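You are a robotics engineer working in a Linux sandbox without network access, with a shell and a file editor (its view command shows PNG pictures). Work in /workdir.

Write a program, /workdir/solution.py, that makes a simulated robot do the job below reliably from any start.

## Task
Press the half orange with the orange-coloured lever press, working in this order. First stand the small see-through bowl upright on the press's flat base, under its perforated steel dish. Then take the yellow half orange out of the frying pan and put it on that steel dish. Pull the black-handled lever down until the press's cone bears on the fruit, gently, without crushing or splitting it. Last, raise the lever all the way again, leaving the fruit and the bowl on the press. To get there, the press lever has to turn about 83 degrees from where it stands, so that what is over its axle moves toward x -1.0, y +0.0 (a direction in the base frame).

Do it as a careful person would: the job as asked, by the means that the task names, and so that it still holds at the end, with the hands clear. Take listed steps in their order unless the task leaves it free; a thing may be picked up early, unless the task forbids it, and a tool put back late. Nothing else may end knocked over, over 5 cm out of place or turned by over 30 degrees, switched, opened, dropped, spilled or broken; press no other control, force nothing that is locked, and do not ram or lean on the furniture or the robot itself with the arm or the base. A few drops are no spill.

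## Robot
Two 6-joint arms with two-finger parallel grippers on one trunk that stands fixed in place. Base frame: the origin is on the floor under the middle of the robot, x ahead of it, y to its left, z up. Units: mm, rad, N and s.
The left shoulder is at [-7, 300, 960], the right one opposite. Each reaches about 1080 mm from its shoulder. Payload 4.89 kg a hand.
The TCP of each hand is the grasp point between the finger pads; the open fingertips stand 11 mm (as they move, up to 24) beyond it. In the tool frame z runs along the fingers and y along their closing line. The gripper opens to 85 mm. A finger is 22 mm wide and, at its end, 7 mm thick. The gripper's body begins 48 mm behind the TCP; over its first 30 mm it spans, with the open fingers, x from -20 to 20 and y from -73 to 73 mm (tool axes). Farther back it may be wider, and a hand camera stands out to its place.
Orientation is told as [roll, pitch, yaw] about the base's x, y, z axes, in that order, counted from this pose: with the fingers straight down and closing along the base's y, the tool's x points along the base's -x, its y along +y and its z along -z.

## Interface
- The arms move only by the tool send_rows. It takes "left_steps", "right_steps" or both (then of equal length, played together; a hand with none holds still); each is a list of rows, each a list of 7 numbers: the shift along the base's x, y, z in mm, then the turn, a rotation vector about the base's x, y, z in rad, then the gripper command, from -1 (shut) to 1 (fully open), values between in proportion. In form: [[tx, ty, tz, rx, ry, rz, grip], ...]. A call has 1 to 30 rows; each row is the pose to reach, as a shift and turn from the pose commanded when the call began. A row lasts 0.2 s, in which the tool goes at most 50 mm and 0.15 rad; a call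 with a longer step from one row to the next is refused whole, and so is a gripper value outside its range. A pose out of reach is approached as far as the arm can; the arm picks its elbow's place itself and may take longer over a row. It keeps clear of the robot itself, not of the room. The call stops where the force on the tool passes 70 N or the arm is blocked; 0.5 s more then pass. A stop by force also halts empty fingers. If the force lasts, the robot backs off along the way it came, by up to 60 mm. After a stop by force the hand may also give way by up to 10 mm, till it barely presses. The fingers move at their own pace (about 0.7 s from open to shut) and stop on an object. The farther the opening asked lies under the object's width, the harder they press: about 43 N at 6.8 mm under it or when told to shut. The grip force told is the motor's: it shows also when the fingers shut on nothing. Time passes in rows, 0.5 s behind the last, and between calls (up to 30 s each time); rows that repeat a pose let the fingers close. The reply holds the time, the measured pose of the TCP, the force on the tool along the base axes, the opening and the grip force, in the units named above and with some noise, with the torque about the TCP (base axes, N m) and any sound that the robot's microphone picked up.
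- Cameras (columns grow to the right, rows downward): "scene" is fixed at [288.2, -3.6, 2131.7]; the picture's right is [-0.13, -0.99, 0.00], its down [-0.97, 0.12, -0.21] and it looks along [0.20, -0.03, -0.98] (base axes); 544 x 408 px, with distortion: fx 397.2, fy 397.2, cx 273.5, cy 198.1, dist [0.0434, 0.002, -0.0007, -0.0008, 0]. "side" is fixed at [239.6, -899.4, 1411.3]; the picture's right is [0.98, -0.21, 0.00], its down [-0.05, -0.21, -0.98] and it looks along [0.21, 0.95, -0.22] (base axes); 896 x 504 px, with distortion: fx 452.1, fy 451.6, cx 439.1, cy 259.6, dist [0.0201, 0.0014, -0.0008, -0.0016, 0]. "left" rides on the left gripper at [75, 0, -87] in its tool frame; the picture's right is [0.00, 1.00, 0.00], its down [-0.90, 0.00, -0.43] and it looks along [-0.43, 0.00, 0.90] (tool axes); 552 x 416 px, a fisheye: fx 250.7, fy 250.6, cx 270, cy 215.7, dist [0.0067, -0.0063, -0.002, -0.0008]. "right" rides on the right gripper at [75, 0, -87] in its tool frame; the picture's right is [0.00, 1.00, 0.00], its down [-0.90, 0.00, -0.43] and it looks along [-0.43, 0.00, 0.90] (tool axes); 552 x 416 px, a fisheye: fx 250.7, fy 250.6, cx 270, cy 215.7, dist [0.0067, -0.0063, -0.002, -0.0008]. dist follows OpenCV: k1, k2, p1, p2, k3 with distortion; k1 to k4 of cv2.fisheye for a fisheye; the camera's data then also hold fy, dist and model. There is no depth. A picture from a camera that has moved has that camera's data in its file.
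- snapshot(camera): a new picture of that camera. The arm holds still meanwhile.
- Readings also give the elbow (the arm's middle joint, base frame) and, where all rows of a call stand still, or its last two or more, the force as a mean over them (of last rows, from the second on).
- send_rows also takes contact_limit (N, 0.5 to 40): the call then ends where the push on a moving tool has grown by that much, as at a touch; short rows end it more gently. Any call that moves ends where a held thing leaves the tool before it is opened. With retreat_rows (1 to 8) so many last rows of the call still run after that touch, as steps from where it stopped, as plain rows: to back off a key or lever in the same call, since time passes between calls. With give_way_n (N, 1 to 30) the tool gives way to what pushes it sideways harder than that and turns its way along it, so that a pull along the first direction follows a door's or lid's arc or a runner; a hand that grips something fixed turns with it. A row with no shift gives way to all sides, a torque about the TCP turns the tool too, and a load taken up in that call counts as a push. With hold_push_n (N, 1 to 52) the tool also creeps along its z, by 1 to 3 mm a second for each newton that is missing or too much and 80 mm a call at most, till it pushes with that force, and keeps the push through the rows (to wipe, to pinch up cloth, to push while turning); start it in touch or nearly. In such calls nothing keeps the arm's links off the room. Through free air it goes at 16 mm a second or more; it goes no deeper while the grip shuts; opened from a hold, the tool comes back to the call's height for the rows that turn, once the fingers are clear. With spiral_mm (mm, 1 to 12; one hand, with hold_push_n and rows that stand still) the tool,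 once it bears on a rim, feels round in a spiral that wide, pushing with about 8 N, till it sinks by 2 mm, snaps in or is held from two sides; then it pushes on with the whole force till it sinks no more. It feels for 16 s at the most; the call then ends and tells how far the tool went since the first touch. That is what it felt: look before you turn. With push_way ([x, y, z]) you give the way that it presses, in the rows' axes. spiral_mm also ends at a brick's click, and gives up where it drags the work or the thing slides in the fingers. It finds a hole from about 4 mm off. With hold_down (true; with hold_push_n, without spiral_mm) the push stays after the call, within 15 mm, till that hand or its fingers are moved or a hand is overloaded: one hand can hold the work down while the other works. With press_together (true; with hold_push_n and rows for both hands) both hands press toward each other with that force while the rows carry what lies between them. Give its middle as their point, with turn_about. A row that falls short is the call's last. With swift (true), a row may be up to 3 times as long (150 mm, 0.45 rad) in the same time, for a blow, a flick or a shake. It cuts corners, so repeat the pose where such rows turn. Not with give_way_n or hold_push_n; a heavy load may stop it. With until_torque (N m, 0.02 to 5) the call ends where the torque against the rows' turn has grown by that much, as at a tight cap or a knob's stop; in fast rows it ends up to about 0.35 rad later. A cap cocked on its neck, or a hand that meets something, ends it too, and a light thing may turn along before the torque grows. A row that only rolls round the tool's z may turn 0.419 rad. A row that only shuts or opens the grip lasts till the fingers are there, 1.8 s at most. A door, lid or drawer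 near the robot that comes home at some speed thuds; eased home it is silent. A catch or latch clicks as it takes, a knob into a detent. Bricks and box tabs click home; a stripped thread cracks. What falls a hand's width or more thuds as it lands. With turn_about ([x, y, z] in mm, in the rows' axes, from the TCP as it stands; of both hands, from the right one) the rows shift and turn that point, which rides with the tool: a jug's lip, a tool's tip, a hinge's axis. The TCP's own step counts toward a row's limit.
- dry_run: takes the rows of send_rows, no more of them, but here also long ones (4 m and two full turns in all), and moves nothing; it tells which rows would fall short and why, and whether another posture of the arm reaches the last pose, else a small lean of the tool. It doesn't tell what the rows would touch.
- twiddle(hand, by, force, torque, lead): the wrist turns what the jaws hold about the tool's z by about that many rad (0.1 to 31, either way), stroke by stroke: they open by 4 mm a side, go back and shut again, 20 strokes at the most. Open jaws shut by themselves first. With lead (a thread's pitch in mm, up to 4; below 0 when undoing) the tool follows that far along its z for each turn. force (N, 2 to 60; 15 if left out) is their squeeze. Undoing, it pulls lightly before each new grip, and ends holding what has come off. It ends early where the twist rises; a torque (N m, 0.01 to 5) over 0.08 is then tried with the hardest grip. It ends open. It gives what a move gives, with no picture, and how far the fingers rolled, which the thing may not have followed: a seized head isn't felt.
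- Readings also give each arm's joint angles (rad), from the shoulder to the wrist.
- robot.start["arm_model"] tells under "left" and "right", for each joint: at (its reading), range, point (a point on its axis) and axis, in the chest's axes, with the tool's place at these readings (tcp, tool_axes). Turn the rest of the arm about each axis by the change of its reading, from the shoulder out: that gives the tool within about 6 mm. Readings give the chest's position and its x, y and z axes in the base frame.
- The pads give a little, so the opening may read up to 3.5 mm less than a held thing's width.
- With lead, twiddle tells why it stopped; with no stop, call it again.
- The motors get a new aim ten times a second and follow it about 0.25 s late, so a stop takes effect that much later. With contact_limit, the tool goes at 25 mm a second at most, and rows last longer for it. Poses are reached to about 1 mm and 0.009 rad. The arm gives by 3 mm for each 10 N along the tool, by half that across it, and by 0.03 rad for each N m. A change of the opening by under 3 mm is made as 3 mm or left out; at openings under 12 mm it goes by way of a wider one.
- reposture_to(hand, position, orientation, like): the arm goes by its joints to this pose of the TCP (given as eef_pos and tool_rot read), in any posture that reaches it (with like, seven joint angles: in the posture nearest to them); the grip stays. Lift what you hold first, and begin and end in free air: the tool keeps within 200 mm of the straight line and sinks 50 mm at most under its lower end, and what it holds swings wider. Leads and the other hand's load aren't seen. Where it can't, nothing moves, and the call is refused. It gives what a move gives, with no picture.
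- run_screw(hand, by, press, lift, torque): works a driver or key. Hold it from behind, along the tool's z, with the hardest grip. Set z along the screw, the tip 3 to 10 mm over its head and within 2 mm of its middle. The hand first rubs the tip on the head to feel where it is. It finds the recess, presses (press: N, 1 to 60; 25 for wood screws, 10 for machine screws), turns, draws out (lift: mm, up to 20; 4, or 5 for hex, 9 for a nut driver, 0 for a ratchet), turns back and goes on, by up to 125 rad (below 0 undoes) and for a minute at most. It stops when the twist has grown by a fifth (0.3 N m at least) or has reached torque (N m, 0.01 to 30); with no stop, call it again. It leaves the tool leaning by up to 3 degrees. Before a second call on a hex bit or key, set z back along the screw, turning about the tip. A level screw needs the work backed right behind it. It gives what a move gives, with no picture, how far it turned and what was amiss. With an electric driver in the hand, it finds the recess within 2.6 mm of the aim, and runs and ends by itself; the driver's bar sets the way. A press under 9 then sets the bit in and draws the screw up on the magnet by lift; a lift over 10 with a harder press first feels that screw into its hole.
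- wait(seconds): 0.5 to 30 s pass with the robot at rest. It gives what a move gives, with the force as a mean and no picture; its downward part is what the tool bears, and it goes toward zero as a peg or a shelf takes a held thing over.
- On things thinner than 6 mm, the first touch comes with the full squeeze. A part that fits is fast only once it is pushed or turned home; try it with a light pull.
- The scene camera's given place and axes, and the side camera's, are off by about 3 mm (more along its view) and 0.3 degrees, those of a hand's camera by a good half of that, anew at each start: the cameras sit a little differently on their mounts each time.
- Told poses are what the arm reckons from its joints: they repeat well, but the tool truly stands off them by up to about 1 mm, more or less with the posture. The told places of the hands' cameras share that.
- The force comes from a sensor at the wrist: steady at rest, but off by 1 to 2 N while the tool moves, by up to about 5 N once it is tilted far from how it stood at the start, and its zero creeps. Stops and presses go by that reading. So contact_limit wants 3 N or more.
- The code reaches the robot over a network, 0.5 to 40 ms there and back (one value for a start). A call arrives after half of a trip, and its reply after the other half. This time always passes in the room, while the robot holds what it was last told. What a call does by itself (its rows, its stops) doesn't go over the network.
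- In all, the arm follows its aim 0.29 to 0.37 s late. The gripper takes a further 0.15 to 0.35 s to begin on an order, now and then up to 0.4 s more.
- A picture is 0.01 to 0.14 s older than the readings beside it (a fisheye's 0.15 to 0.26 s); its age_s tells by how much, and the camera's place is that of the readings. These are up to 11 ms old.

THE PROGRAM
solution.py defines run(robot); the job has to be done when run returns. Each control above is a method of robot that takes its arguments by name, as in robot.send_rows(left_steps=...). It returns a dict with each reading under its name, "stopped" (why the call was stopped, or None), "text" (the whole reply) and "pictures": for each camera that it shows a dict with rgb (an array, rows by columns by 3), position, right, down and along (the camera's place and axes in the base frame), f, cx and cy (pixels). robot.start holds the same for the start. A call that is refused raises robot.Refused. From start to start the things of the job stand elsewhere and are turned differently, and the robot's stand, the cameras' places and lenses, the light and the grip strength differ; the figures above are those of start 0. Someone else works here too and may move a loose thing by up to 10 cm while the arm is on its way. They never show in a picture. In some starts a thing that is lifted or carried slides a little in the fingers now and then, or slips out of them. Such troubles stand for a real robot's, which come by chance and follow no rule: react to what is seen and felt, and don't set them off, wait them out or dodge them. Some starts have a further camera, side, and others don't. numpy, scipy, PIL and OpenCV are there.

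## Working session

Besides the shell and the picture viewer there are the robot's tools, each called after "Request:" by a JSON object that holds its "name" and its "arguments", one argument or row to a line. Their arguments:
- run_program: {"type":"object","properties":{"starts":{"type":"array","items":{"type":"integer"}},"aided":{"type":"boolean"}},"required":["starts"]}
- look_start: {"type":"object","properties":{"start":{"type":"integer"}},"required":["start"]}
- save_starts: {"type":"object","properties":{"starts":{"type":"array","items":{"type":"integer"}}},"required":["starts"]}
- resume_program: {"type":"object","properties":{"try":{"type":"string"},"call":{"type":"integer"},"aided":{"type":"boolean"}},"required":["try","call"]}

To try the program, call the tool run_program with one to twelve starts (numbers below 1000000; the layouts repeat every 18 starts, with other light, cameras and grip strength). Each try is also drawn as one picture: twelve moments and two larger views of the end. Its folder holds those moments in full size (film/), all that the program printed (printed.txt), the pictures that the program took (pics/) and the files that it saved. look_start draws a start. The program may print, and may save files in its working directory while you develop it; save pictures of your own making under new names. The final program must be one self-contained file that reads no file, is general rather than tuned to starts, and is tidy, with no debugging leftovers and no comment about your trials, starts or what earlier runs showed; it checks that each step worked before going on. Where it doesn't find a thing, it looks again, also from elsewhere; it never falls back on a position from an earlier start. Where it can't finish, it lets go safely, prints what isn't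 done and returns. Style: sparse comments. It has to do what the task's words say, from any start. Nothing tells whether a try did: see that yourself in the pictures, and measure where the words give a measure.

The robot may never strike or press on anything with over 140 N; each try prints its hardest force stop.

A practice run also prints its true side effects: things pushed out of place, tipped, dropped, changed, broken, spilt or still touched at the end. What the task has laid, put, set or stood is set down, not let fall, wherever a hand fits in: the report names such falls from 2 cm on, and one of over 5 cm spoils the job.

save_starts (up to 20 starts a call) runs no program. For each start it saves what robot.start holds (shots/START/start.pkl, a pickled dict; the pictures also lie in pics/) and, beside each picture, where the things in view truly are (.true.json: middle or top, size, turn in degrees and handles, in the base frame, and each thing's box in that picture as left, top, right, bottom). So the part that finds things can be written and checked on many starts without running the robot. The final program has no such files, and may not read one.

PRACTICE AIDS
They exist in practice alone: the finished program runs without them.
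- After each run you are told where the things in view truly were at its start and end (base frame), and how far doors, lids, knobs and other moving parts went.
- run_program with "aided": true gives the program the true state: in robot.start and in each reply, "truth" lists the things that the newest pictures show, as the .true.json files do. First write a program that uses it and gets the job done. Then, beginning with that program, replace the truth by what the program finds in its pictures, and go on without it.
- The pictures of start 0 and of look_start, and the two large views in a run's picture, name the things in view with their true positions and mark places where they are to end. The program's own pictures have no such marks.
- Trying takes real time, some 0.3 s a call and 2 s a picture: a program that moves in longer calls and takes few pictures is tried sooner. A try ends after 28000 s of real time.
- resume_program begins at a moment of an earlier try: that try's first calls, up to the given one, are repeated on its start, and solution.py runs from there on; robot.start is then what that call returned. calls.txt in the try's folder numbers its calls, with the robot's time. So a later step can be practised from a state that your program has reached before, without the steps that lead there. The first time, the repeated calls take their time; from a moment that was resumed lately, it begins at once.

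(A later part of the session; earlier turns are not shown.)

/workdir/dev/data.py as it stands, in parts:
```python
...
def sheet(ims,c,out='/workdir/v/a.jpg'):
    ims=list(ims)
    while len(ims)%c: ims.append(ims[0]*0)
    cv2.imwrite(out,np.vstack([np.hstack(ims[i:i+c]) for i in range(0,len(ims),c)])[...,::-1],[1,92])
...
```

```bash
cd /workdir && ls runs/080_start511/pics | head -60 | tr '\n' ' '; cat > dev/sheet.py <<'E'
import sys,glob,cv2,numpy as np
# sheet.py cols scale run_start:idx,idx
c,sc=int(sys.argv[1]),float(sys.argv[2]); ims=[]
for a in sys.argv[3:]:
    r,ix=a.split(':'); r=r.replace('_','_start'); fs=sorted(glob.glob(f'runs/{r}/pics/*.png')+glob.glob(f'runs/{r}/pics/*.jpg'))
    fs=[f for f in fs if not f.split('/')[-1].startswith('000')]
    for i in (range(len(fs)) if ix=='all' else map(int,ix.split(','))):
        im=cv2.resize(cv2.imread(fs[i]),(int(552*sc),int(416*sc)),interpolation=cv2.INTER_AREA)
        cv2.putText(im,f"{r[-3:]} {i} {fs[i].split('/')[-1]}",(3,14),0,0.45,(0,255,255),1); ims.append(im)
while len(ims)%c: ims.append(ims[0]*0)
cv2.imwrite('v/a.jpg',np.vstack([np.hstack(ims[i:i+c]) for i in range(0,len(ims),c)]),[1,90])
E
python dev/sheet.py 4 0.7 080_511:2,3,4,5,6,8,9,10,11,12,13,18
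```

```text
000_left.json 000_left.png 000_right.json 000_right.png 000_scene.json 000_scene.png 000_side.json 000_side.png 003_right.json 003_right.png 005_left.json 005_left.png 008_left.json 008_left.png 013_left.json 013_left.png 017_left.json 017_left.png 022_left.json 022_left.png 039_left.json 039_left.png 042_left.json 042_left.png 046_left.json 046_left.png 059_left.json 059_left.png 062_left.json 062_left.png 081_left.json 081_left.png 086_left.json 086_left.png 094_left.json 094_left.png 095_right.json 095_right.png 096_right.json 096_right.png 133_right.json 133_right.png 136_left.json 136_left.png 138_left.json 138_left.png 
```

View /workdir/v/a.jpg

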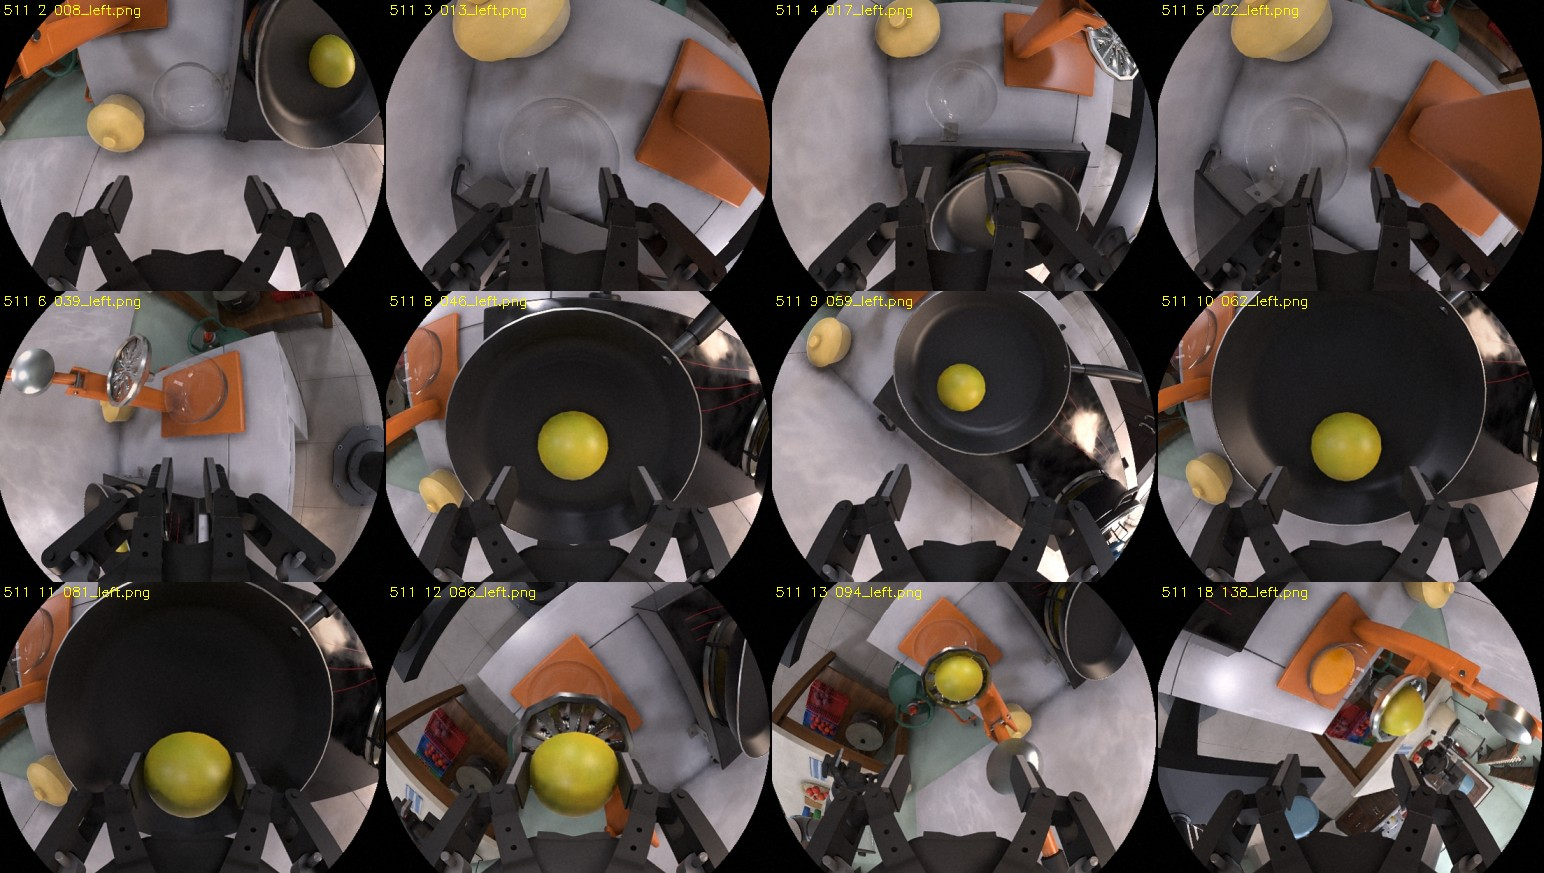

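```bash
cd /workdir && python dev/sheet.py 4 0.7 080_500:2,3,4,5,6,9,10,16 080_505:2,3,4,5,6,9,10,16; sed -n 1,32p runs/080_start505/calls.txt | tr '\n' ';'
```

```text
1 6.1 s send_rows;2 6.1 s snapshot;3 9.6 s send_rows;4 9.6 s snapshot;5 13.8 s send_rows;6 13.9 s snapshot;7 16.4 s send_rows;8 20.4 s send_rows;9 22.0 s send_rows;10 22.0 s snapshot;11 24.8 s send_rows;12 26.6 s send_rows;13 26.6 s snapshot;14 28.5 s send_rows;15 38.0 s send_rows;16 42.9 s send_rows;17 42.9 s snapshot;18 46.7 s send_rows;19 48.5 s send_rows;20 50.3 s send_rows;21 57.5 s send_rows;22 64.2 s send_rows;23 65.8 s send_rows;24 68.9 s send_rows;25 72.0 s send_rows;26 73.6 s send_rows;27 75.2 s send_rows;28 79.2 s send_rows;29 80.4 s send_rows;30 82.3 s send_rows;31 82.3 s snapshot;32 87.0 s send_rows;
```

View /workdir/v/a.jpg

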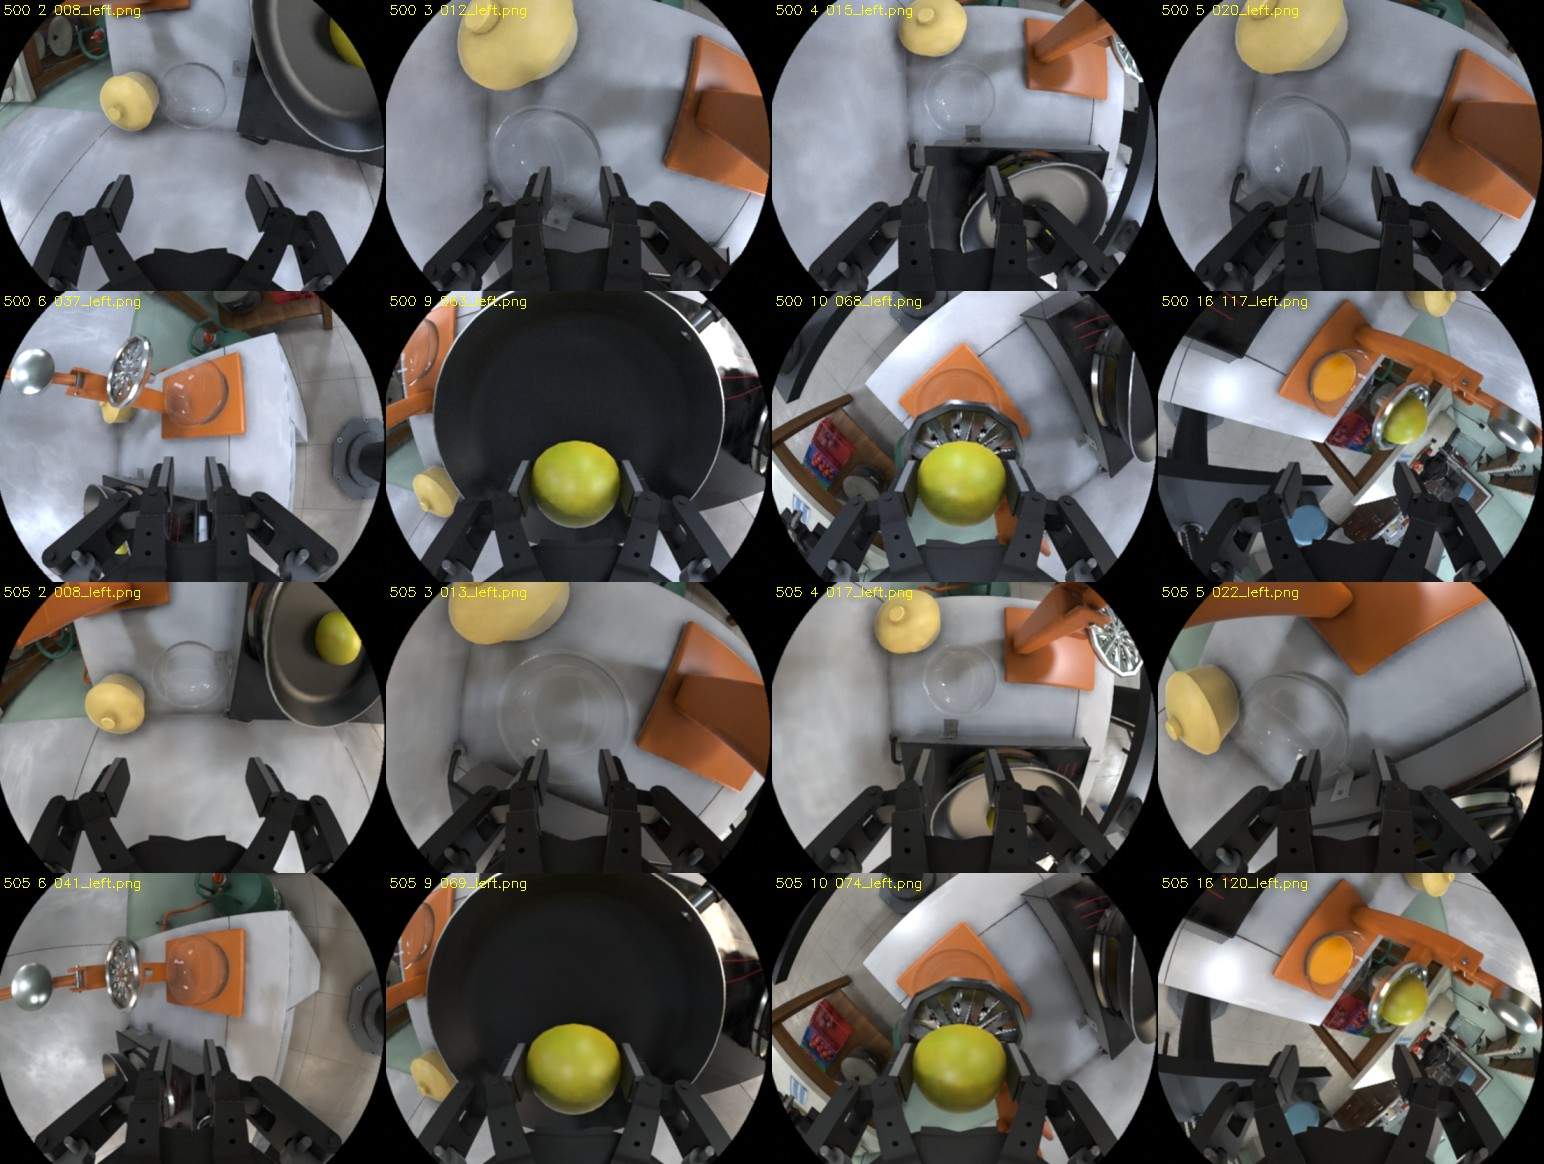

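Request:
{"name": "run_program", "arguments": {
  "starts": [512,513,514,515,516,517,618,719,820,921,1022,1123]
}}

```text
start 512: the program ran to its end; ended at 315 s after 126 calls; force stops 0; side effects: none; picture: runs/081_start512/film.png
truly, at the start (base frame, mm): clear bowl middle [719.0, -5.0, 883.0], turned -7.0 degrees; press foot top [485.0, -110.0, 874.0], turned -90.0 degrees; orange half middle [600.0, 165.0, 1005.0], turned 0.0 degrees; press dish top [490.0, -110.0, 1032.0], turned -90.0 degrees; press lever middle [577.0, -110.0, 1221.0], turned to 95.0 degrees (shut 0.0, open 95.0); steel plate middle [650.0, -250.0, 1570.0], turned 0.0 degrees; yellow-rimmed sieve middle [650.0, -284.0, 1610.0], turned -90.0 degrees
truly, at the end (base frame, mm): clear bowl middle [478.0, -110.0, 897.0], turned -50.0 degrees; press foot top [485.0, -110.0, 874.0], turned -90.0 degrees; orange half middle [488.0, -110.0, 1048.0], turned -36.0 degrees; press dish top [490.0, -110.0, 1032.0], turned -90.0 degrees; press lever middle [577.0, -110.0, 1221.0], turned to 95.0 degrees (shut 0.0, open 95.0); citrus press middle [505.0, -110.0, 976.0], turned -90.0 degrees; frying pan middle [551.0, 208.0, 1016.0], turned 141.0 degrees; right stove knob middle [425.0, 205.0, 911.0], turned to 0.0 degrees (shut 0.0, open 160.0); salt bowl lid middle [772.0, -145.0, 939.0], turned 0.0 degrees; salt bowl middle [772.0, -145.0, 891.0], turned 0.0 degrees
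truly, parts that move: press lever turns from 0 (shut) to 95 (open) degrees: 95 at the start, 9.2 to 95 on the way, 95 at the end; right stove knob turns from 0 (shut) to 160 (open) degrees: 0 at the start, 0 to 0 on the way, 0 at the end; big red cooker switch turns from 0 (shut) to 22 (open) degrees: 0 at the start, 0 to 0 on the way, 0 at the end

start 513: the program ran to its end; ended at 244 s after 100 calls; force stops 0; side effects: none; picture: runs/081_start513/film.png
truly, at the start (base frame, mm): clear bowl middle [798.0, -55.0, 883.0], turned 83.0 degrees; press foot top [585.0, -160.0, 874.0], turned -90.0 degrees; orange half middle [700.0, 115.0, 1005.0], turned 0.0 degrees; press dish top [590.0, -160.0, 1032.0], turned -90.0 degrees; press lever middle [677.0, -160.0, 1221.0], turned to 95.0 degrees (shut 0.0, open 95.0); frying pan middle [642.0, 162.0, 1016.0], turned 141.0 degrees; right stove knob middle [525.0, 155.0, 911.0], turned to 0.0 degrees (shut 0.0, open 160.0); glass pot lid middle [705.0, 542.0, 1123.0], turned 0.0 degrees; black pot middle [705.0, 542.0, 1044.0], turned 55.0 degrees; ginger root middle [713.0, -289.0, 1574.0], turned 60.0 degrees; left stove knob middle [525.0, 590.0, 911.0], turned to 0.0 degrees (shut 0.0, open 160.0)
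truly, at the end (base frame, mm): clear bowl middle [579.0, -164.0, 897.0], turned 46.0 degrees; press foot top [585.0, -160.0, 874.0], turned -90.0 degrees; orange half middle [590.0, -160.0, 1048.0], turned -41.0 degrees; press dish top [590.0, -160.0, 1032.0], turned -90.0 degrees; press lever middle [677.0, -160.0, 1221.0], turned to 95.0 degrees (shut 0.0, open 95.0); citrus press middle [605.0, -160.0, 976.0], turned -90.0 degrees; frying pan middle [644.0, 162.0, 1016.0], turned 142.0 degrees; right stove knob middle [525.0, 155.0, 911.0], turned to 0.0 degrees (shut 0.0, open 160.0); salt bowl lid middle [872.0, -195.0, 939.0], turned 0.0 degrees; salt bowl middle [872.0, -195.0, 891.0], turned 0.0 degrees
truly, parts that move: press lever turns from 0 (shut) to 95 (open) degrees: 95 at the start, 9.5 to 95 on the way, 95 at the end; right stove knob turns from 0 (shut) to 160 (open) degrees: 0 at the start, 0 to 0 on the way, 0 at the end; left stove knob turns from 0 (shut) to 160 (open) degrees: 0 at the start, 0 to 0 on the way, 0 at the end

start 514: the program ran to its end; ended at 225 s after 90 calls; force stops 0; side effects: none; picture: runs/081_start514/film.png
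truly, at the start (base frame, mm): clear bowl middle [727.0, -53.0, 883.0], turned 163.0 degrees; press foot top [485.0, -160.0, 874.0], turned -90.0 degrees; orange half middle [600.0, 115.0, 1005.0], turned 0.0 degrees; press dish top [490.0, -160.0, 1032.0], turned -90.0 degrees; press lever middle [577.0, -160.0, 1221.0], turned to 95.0 degrees (shut 0.0, open 95.0); steel plate middle [650.0, -300.0, 1570.0], turned 0.0 degrees; yellow-rimmed sieve middle [650.0, -334.0, 1610.0], turned -90.0 degrees
truly, at the end (base frame, mm): clear bowl middle [480.0, -160.0, 897.0], turned 120.0 degrees; press foot top [485.0, -160.0, 874.0], turned -90.0 degrees; orange half middle [488.0, -158.0, 1048.0], turned -40.0 degrees; press dish top [490.0, -160.0, 1032.0], turned -90.0 degrees; press lever middle [577.0, -160.0, 1221.0], turned to 95.0 degrees (shut 0.0, open 95.0); citrus press middle [505.0, -160.0, 976.0], turned -90.0 degrees; frying pan middle [545.0, 163.0, 1016.0], turned 142.0 degrees; right stove knob middle [425.0, 155.0, 911.0], turned to 0.0 degrees (shut 0.0, open 160.0); salt bowl lid middle [772.0, -195.0, 939.0], turned 0.0 degrees; salt bowl middle [772.0, -195.0, 891.0], turned 0.0 degrees
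truly, parts that move: press lever turns from 0 (shut) to 95 (open) degrees: 95 at the start, 9.3 to 95 on the way, 95 at the end; right stove knob turns from 0 (shut) to 160 (open) degrees: 0 at the start, 0 to 0 on the way, 0 at the end

start 515: the program ran to its end; ended at 220 s after 88 calls; force stops 0; side effects: none; picture: runs/081_start515/film.png
truly, at the start (base frame, mm): clear bowl middle [729.0, -63.0, 883.0], turned -179.0 degrees; press foot top [485.0, -160.0, 874.0], turned -90.0 degrees; orange half middle [600.0, 115.0, 1005.0], turned 0.0 degrees; press dish top [490.0, -160.0, 1032.0], turned -90.0 degrees; press lever middle [577.0, -160.0, 1221.0], turned to 95.0 degrees (shut 0.0, open 95.0); frying pan middle [542.0, 162.0, 1016.0], turned 141.0 degrees; glass pot lid middle [605.0, 542.0, 1123.0], turned 0.0 degrees; black pot middle [605.0, 542.0, 1044.0], turned 55.0 degrees; steel plate middle [650.0, -300.0, 1570.0], turned 0.0 degrees; right stove knob middle [425.0, 155.0, 911.0], turned to 0.0 degrees (shut 0.0, open 160.0); yellow-rimmed sieve middle [650.0, -334.0, 1610.0], turned -90.0 degrees; big red cooker switch middle [824.0, 445.0, 1416.0], turned to 0.0 degrees (shut 0.0, open 22.0); small red socket switch middle [824.0, 487.0, 1432.0], turned to 0.0 degrees (shut 0.0, open 22.0)
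truly, at the end (base frame, mm): clear bowl middle [481.0, -159.0, 897.0], turned 145.0 degrees; press foot top [485.0, -160.0, 874.0], turned -90.0 degrees; orange half middle [490.0, -162.0, 1048.0], turned -39.0 degrees; press dish top [490.0, -160.0, 1032.0], turned -90.0 degrees; press lever middle [577.0, -160.0, 1221.0], turned to 95.0 degrees (shut 0.0, open 95.0); citrus press middle [505.0, -160.0, 976.0], turned -90.0 degrees; frying pan middle [547.0, 163.0, 1016.0], turned 142.0 degrees; right stove knob middle [425.0, 155.0, 911.0], turned to 0.0 degrees (shut 0.0, open 160.0); salt bowl lid middle [772.0, -195.0, 939.0], turned 0.0 degrees; salt bowl middle [772.0, -195.0, 891.0], turned 0.0 degrees
truly, parts that move: press lever turns from 0 (shut) to 95 (open) degrees: 95 at the start, 9.6 to 95 on the way, 95 at the end; right stove knob turns from 0 (shut) to 160 (open) degrees: 0 at the start, 0 to 0 on the way, 0 at the end; big red cooker switch turns from 0 (shut) to 22 (open) degrees: 0 at the start, 0 to 0 on the way, 0 at the end; small red socket switch turns from 0 (shut) to 22 (open) degrees: 0 at the start, 0 to 0 on the way, 0 at the end

start 516: the program ran to its end; ended at 222 s after 90 calls; force stops 0; side effects: none; picture: runs/081_start516/film.png
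truly, at the start (base frame, mm): clear bowl middle [805.0, -122.0, 883.0], turned 0.0 degrees; press foot top [535.0, -210.0, 874.0], turned -90.0 degrees; orange half middle [650.0, 65.0, 1005.0], turned 0.0 degrees; press dish top [540.0, -210.0, 1032.0], turned -90.0 degrees; press lever middle [627.0, -210.0, 1221.0], turned to 95.0 degrees (shut 0.0, open 95.0); ginger root middle [663.0, -339.0, 1574.0], turned 60.0 degrees; steel plate middle [700.0, -350.0, 1570.0], turned 0.0 degrees; yellow-rimmed sieve middle [700.0, -384.0, 1610.0], turned -90.0 degrees
truly, at the end (base frame, mm): clear bowl middle [529.0, -213.0, 897.0], turned -32.0 degrees; press foot top [535.0, -210.0, 874.0], turned -90.0 degrees; orange half middle [537.0, -211.0, 1048.0], turned -40.0 degrees; press dish top [540.0, -210.0, 1032.0], turned -90.0 degrees; press lever middle [627.0, -210.0, 1221.0], turned to 95.0 degrees (shut 0.0, open 95.0); citrus press middle [555.0, -210.0, 976.0], turned -90.0 degrees; frying pan middle [595.0, 110.0, 1016.0], turned 142.0 degrees; right stove knob middle [475.0, 105.0, 911.0], turned to 0.0 degrees (shut 0.0, open 160.0); salt bowl lid middle [822.0, -245.0, 939.0], turned 0.0 degrees; salt bowl middle [822.0, -245.0, 891.0], turned 0.0 degrees
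truly, parts that move: press lever turns from 0 (shut) to 95 (open) degrees: 95 at the start, 9.2 to 95 on the way, 95 at the end; right stove knob turns from 0 (shut) to 160 (open) degrees: 0 at the start, 0 to 0 on the way, 0 at the end

start 517: the program ran to its end; ended at 221 s after 90 calls; force stops 0; side effects: none; picture: runs/081_start517/film.png
truly, at the start (base frame, mm): clear bowl middle [855.0, -72.0, 883.0], turned 0.0 degrees; press foot top [585.0, -160.0, 874.0], turned -90.0 degrees; orange half middle [700.0, 115.0, 1005.0], turned 0.0 degrees; press dish top [590.0, -160.0, 1032.0], turned -90.0 degrees; press lever middle [677.0, -160.0, 1221.0], turned to 95.0 degrees (shut 0.0, open 95.0); ginger root middle [713.0, -289.0, 1574.0], turned 60.0 degrees
truly, at the end (base frame, mm): clear bowl middle [579.0, -162.0, 897.0], turned -33.0 degrees; press foot top [585.0, -160.0, 874.0], turned -90.0 degrees; orange half middle [587.0, -161.0, 1048.0], turned -40.0 degrees; press dish top [590.0, -160.0, 1032.0], turned -90.0 degrees; press lever middle [677.0, -160.0, 1221.0], turned to 95.0 degrees (shut 0.0, open 95.0); citrus press middle [605.0, -160.0, 976.0], turned -90.0 degrees; frying pan middle [644.0, 161.0, 1016.0], turned 141.0 degrees; right stove knob middle [525.0, 155.0, 911.0], turned to 0.0 degrees (shut 0.0, open 160.0); salt bowl lid middle [872.0, -195.0, 939.0], turned 0.0 degrees; salt bowl middle [872.0, -195.0, 891.0], turned 0.0 degrees
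truly, parts that move: press lever turns from 0 (shut) to 95 (open) degrees: 95 at the start, 9.1 to 95 on the way, 95 at the end; right stove knob turns from 0 (shut) to 160 (open) degrees: 0 at the start, 0 to 0 on the way, 0 at the end

start 618: the program ran to its end; ended at 216 s after 87 calls; force stops 0; side effects: none; picture: runs/081_start618/film.png
truly, at the start (base frame, mm): clear bowl middle [782.0, -1.0, 883.0], turned -175.0 degrees; press foot top [535.0, -110.0, 874.0], turned -90.0 degrees; orange half middle [650.0, 165.0, 1005.0], turned 0.0 degrees; press dish top [540.0, -110.0, 1032.0], turned -90.0 degrees; press lever middle [627.0, -110.0, 1221.0], turned to 95.0 degrees (shut 0.0, open 95.0); steel plate middle [700.0, -250.0, 1570.0], turned 0.0 degrees; yellow-rimmed sieve middle [700.0, -284.0, 1610.0], turned -90.0 degrees
truly, at the end (base frame, mm): clear bowl middle [528.0, -108.0, 897.0], turned 136.0 degrees; press foot top [535.0, -110.0, 874.0], turned -90.0 degrees; orange half middle [538.0, -108.0, 1048.0], turned -40.0 degrees; press dish top [540.0, -110.0, 1032.0], turned -90.0 degrees; press lever middle [627.0, -110.0, 1221.0], turned to 95.0 degrees (shut 0.0, open 95.0); citrus press middle [555.0, -110.0, 976.0], turned -90.0 degrees; frying pan middle [595.0, 210.0, 1016.0], turned 141.0 degrees; right stove knob middle [475.0, 205.0, 911.0], turned to 0.0 degrees (shut 0.0, open 160.0); salt bowl lid middle [822.0, -145.0, 939.0], turned 0.0 degrees; salt bowl middle [822.0, -145.0, 891.0], turned 0.0 degrees
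truly, parts that move: press lever turns from 0 (shut) to 95 (open) degrees: 95 at the start, 9.3 to 95 on the way, 95 at the end; right stove knob turns from 0 (shut) to 160 (open) degrees: 0 at the start, 0 to 0 on the way, 0 at the end

start 719: the program ran to its end; ended at 224 s after 88 calls; force stops 0; side effects: none; picture: runs/081_start719/film.png
truly, at the start (base frame, mm): clear bowl middle [905.0, -72.0, 883.0], turned 0.0 degrees; press foot top [635.0, -160.0, 874.0], turned -90.0 degrees; orange half middle [750.0, 115.0, 1005.0], turned 0.0 degrees; press dish top [640.0, -160.0, 1032.0], turned -90.0 degrees; press lever middle [727.0, -160.0, 1221.0], turned to 95.0 degrees (shut 0.0, open 95.0)
truly, at the end (base frame, mm): clear bowl middle [628.0, -161.0, 897.0], turned -34.0 degrees; press foot top [635.0, -160.0, 874.0], turned -90.0 degrees; orange half middle [638.0, -160.0, 1048.0], turned 42.0 degrees; press dish top [640.0, -160.0, 1032.0], turned -90.0 degrees; press lever middle [727.0, -160.0, 1221.0], turned to 95.0 degrees (shut 0.0, open 95.0); citrus press middle [655.0, -160.0, 976.0], turned -90.0 degrees; frying pan middle [694.0, 161.0, 1016.0], turned 142.0 degrees; right stove knob middle [575.0, 155.0, 911.0], turned to 0.0 degrees (shut 0.0, open 160.0); salt bowl lid middle [922.0, -195.0, 939.0], turned 0.0 degrees; salt bowl middle [922.0, -195.0, 891.0], turned 0.0 degrees
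truly, parts that move: press lever turns from 0 (shut) to 95 (open) degrees: 95 at the start, 9.3 to 95 on the way, 95 at the end; right stove knob turns from 0 (shut) to 160 (open) degrees: 0 at the start, 0 to 0 on the way, 0 at the end

start 820: the program ran to its end; ended at 219 s after 88 calls; force stops 0; side effects: none; picture: runs/081_start820/film.png
truly, at the start (base frame, mm): clear bowl middle [727.0, -53.0, 883.0], turned 163.0 degrees; press foot top [485.0, -160.0, 874.0], turned -90.0 degrees; orange half middle [600.0, 115.0, 1005.0], turned 0.0 degrees; press dish top [490.0, -160.0, 1032.0], turned -90.0 degrees; press lever middle [577.0, -160.0, 1221.0], turned to 95.0 degrees (shut 0.0, open 95.0); ginger root middle [613.0, -289.0, 1574.0], turned 60.0 degrees; steel plate middle [650.0, -300.0, 1570.0], turned 0.0 degrees; yellow-rimmed sieve middle [650.0, -334.0, 1610.0], turned -90.0 degrees
truly, at the end (base frame, mm): clear bowl middle [475.0, -160.0, 897.0], turned 110.0 degrees; press foot top [485.0, -160.0, 874.0], turned -90.0 degrees; orange half middle [491.0, -161.0, 1048.0], turned -40.0 degrees; press dish top [490.0, -160.0, 1032.0], turned -90.0 degrees; press lever middle [577.0, -160.0, 1221.0], turned to 95.0 degrees (shut 0.0, open 95.0); citrus press middle [505.0, -160.0, 976.0], turned -90.0 degrees; frying pan middle [544.0, 164.0, 1016.0], turned 141.0 degrees; right stove knob middle [425.0, 155.0, 911.0], turned to 0.0 degrees (shut 0.0, open 160.0); salt bowl lid middle [772.0, -195.0, 939.0], turned 0.0 degrees; salt bowl middle [772.0, -195.0, 891.0], turned 0.0 degrees
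truly, parts that move: press lever turns from 0 (shut) to 95 (open) degrees: 95 at the start, 9.7 to 95 on the way, 95 at the end; right stove knob turns from 0 (shut) to 160 (open) degrees: 0 at the start, 0 to 0 on the way, 0 at the end

start 921: the program ran to its end; ended at 300 s after 132 calls; force stops 0; side effects: none; picture: runs/081_start921/film.png
truly, at the start (base frame, mm): clear bowl middle [763.0, -4.0, 883.0], turned 2.0 degrees; press foot top [535.0, -110.0, 874.0], turned -90.0 degrees; orange half middle [650.0, 165.0, 1005.0], turned 0.0 degrees; press dish top [540.0, -110.0, 1032.0], turned -90.0 degrees; press lever middle [627.0, -110.0, 1221.0], turned to 95.0 degrees (shut 0.0, open 95.0); ginger root middle [663.0, -239.0, 1574.0], turned 60.0 degrees; steel plate middle [700.0, -250.0, 1570.0], turned 0.0 degrees; yellow-rimmed sieve middle [700.0, -284.0, 1610.0], turned -90.0 degrees
truly, at the end (base frame, mm): clear bowl middle [528.0, -108.0, 897.0], turned -37.0 degrees; press foot top [535.0, -110.0, 874.0], turned -90.0 degrees; orange half middle [542.0, -113.0, 1048.0], turned -39.0 degrees; press dish top [540.0, -110.0, 1032.0], turned -90.0 degrees; press lever middle [627.0, -110.0, 1221.0], turned to 95.0 degrees (shut 0.0, open 95.0); citrus press middle [555.0, -110.0, 976.0], turned -90.0 degrees; frying pan middle [596.0, 210.0, 1016.0], turned 141.0 degrees; right stove knob middle [475.0, 205.0, 911.0], turned to 0.0 degrees (shut 0.0, open 160.0); salt bowl lid middle [822.0, -145.0, 939.0], turned 0.0 degrees; salt bowl middle [822.0, -145.0, 891.0], turned 0.0 degrees
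truly, parts that move: press lever turns from 0 (shut) to 95 (open) degrees: 95 at the start, 9.8 to 95 on the way, 95 at the end; right stove knob turns from 0 (shut) to 160 (open) degrees: 0 at the start, 0 to 0 on the way, 0 at the end; big red cooker switch turns from 0 (shut) to 22 (open) degrees: 0 at the start, 0 to 0 on the way, 0 at the end

start 1022: the program ran to its end; ended at 226 s after 90 calls; force stops 0; side effects: none; picture: runs/081_start1022/film.png
truly, at the start (base frame, mm): clear bowl middle [805.0, -72.0, 883.0], turned 0.0 degrees; press foot top [535.0, -160.0, 874.0], turned -90.0 degrees; orange half middle [650.0, 115.0, 1005.0], turned 0.0 degrees; press dish top [540.0, -160.0, 1032.0], turned -90.0 degrees; press lever middle [627.0, -160.0, 1221.0], turned to 95.0 degrees (shut 0.0, open 95.0); ginger root middle [663.0, -289.0, 1574.0], turned 60.0 degrees; steel plate middle [700.0, -300.0, 1570.0], turned 0.0 degrees; yellow-rimmed sieve middle [700.0, -334.0, 1610.0], turned -90.0 degrees
truly, at the end (base frame, mm): clear bowl middle [528.0, -158.0, 897.0], turned -33.0 degrees; press foot top [535.0, -160.0, 874.0], turned -90.0 degrees; orange half middle [537.0, -161.0, 1048.0], turned -40.0 degrees; press dish top [540.0, -160.0, 1032.0], turned -90.0 degrees; press lever middle [627.0, -160.0, 1221.0], turned to 95.0 degrees (shut 0.0, open 95.0); citrus press middle [555.0, -160.0, 976.0], turned -90.0 degrees; frying pan middle [595.0, 162.0, 1016.0], turned 141.0 degrees; right stove knob middle [475.0, 155.0, 911.0], turned to 0.0 degrees (shut 0.0, open 160.0); salt bowl lid middle [822.0, -195.0, 939.0], turned 0.0 degrees; salt bowl middle [822.0, -195.0, 891.0], turned 0.0 degrees
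truly, parts that move: press lever turns from 0 (shut) to 95 (open) degrees: 95 at the start, 9.1 to 95 on the way, 95 at the end; right stove knob turns from 0 (shut) to 160 (open) degrees: 0 at the start, 0 to 0 on the way, 0 at the end

start 1123: the program ran to its end; ended at 283 s after 117 calls; force stops 0; side effects: none; picture: runs/081_start1123/film.png
truly, at the start (base frame, mm): clear bowl middle [771.0, -104.0, 883.0], turned 98.0 degrees; press foot top [535.0, -210.0, 874.0], turned -90.0 degrees; orange half middle [650.0, 65.0, 1005.0], turned 0.0 degrees; press dish top [540.0, -210.0, 1032.0], turned -90.0 degrees; press lever middle [627.0, -210.0, 1221.0], turned to 95.0 degrees (shut 0.0, open 95.0); ginger root middle [663.0, -339.0, 1574.0], turned 60.0 degrees; steel plate middle [700.0, -350.0, 1570.0], turned 0.0 degrees; yellow-rimmed sieve middle [700.0, -384.0, 1610.0], turned -90.0 degrees
truly, at the end (base frame, mm): clear bowl middle [529.0, -211.0, 897.0], turned 55.0 degrees; press foot top [535.0, -210.0, 874.0], turned -90.0 degrees; orange half middle [538.0, -212.0, 1048.0], turned -40.0 degrees; press dish top [540.0, -210.0, 1032.0], turned -90.0 degrees; press lever middle [627.0, -210.0, 1221.0], turned to 95.0 degrees (shut 0.0, open 95.0); citrus press middle [555.0, -210.0, 976.0], turned -90.0 degrees; frying pan middle [596.0, 111.0, 1016.0], turned 142.0 degrees; right stove knob middle [475.0, 105.0, 911.0], turned to 0.0 degrees (shut 0.0, open 160.0); salt bowl lid middle [822.0, -245.0, 939.0], turned 0.0 degrees; salt bowl middle [822.0, -245.0, 891.0], turned 0.0 degrees
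truly, parts that move: press lever turns from 0 (shut) to 95 (open) degrees: 95 at the start, 9.2 to 95 on the way, 95 at the end; right stove knob turns from 0 (shut) to 160 (open) degrees: 0 at the start, 0 to 0 on the way, 0 at the end
```

```bash
cd /workdir && for s in 512 513 514 515 516 517 618 719 820 921 1022 1123; do echo "$s [$(wc -c < runs/081_start$s/printed.txt)]: $(grep snapshot runs/081_start$s/calls.txt | awk '{printf "%s(%ds) ",$1,$2}')"; done; python dev/sheet.py 6 0.5 081_512:all; cp v/a.jpg v/a512.jpg; python dev/sheet.py 6 0.5 081_921:all; cp v/a.jpg v/a921.jpg; python dev/sheet.py 6 0.5 081_1123:all; cp v/a.jpg v/a1123.jpg; python dev/sheet.py 6 0.5 081_513:all; cp v/a.jpg v/a513.jpg
```

```text
512 [0]: 2(6s) 4(9s) 6(13s) 10(22s) 22(60s) 24(65s) 27(71s) 39(100s) 42(104s) 58(144s) 64(156s) 67(160s) 81(198s) 85(209s) 92(223s) 93(224s) 94(224s) 121(301s) 123(305s) 125(309s) 
513 [0]: 2(7s) 4(10s) 6(15s) 10(23s) 21(56s) 24(60s) 35(84s) 37(88s) 40(94s) 54(131s) 58(141s) 65(154s) 66(154s) 67(155s) 95(232s) 97(235s) 99(238s) 
514 [0]: 2(7s) 4(10s) 6(14s) 10(22s) 22(60s) 24(65s) 27(71s) 45(113s) 48(123s) 55(134s) 56(135s) 57(136s) 85(212s) 87(216s) 89(219s) 
515 [0]: 2(6s) 5(12s) 7(16s) 10(23s) 22(61s) 24(65s) 27(71s) 43(110s) 46(119s) 53(131s) 54(132s) 55(132s) 83(207s) 85(211s) 87(214s) 
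516 [0]: 2(7s) 4(10s) 6(15s) 9(21s) 21(60s) 23(64s) 26(70s) 41(107s) 45(118s) 52(130s) 53(130s) 54(131s) 85(210s) 87(214s) 89(216s) 
517 [0]: 2(7s) 4(10s) 6(15s) 9(21s) 21(59s) 23(64s) 26(70s) 41(107s) 45(118s) 52(130s) 53(131s) 54(131s) 85(210s) 87(213s) 89(216s) 
618 [0]: 2(6s) 4(10s) 6(14s) 10(22s) 22(60s) 24(64s) 27(70s) 42(106s) 46(116s) 53(128s) 54(129s) 55(130s) 82(203s) 84(207s) 86(211s) 
719 [0]: 2(7s) 4(11s) 6(15s) 9(21s) 21(59s) 23(64s) 26(70s) 43(111s) 47(121s) 54(134s) 55(134s) 56(135s) 83(212s) 85(216s) 87(219s) 
820 [0]: 2(6s) 4(10s) 6(14s) 9(21s) 21(59s) 23(63s) 26(70s) 41(107s) 44(116s) 51(128s) 52(129s) 53(129s) 83(206s) 85(210s) 87(214s) 
921 [0]: 2(6s) 4(9s) 6(13s) 10(21s) 22(58s) 24(63s) 27(69s) 46(107s) 49(111s) 66(146s) 69(150s) 89(193s) 92(203s) 99(215s) 100(215s) 101(216s) 127(288s) 129(291s) 131(295s) 
1022 [0]: 2(6s) 4(10s) 6(14s) 9(21s) 21(60s) 23(65s) 26(70s) 41(108s) 45(119s) 52(131s) 53(132s) 54(133s) 85(213s) 87(217s) 89(221s) 
1123 [0]: 2(7s) 4(10s) 6(14s) 10(23s) 22(60s) 24(65s) 27(71s) 43(111s) 49(123s) 52(127s) 68(166s) 72(177s) 79(189s) 80(190s) 81(190s) 112(270s) 114(274s) 116(277s) 
```

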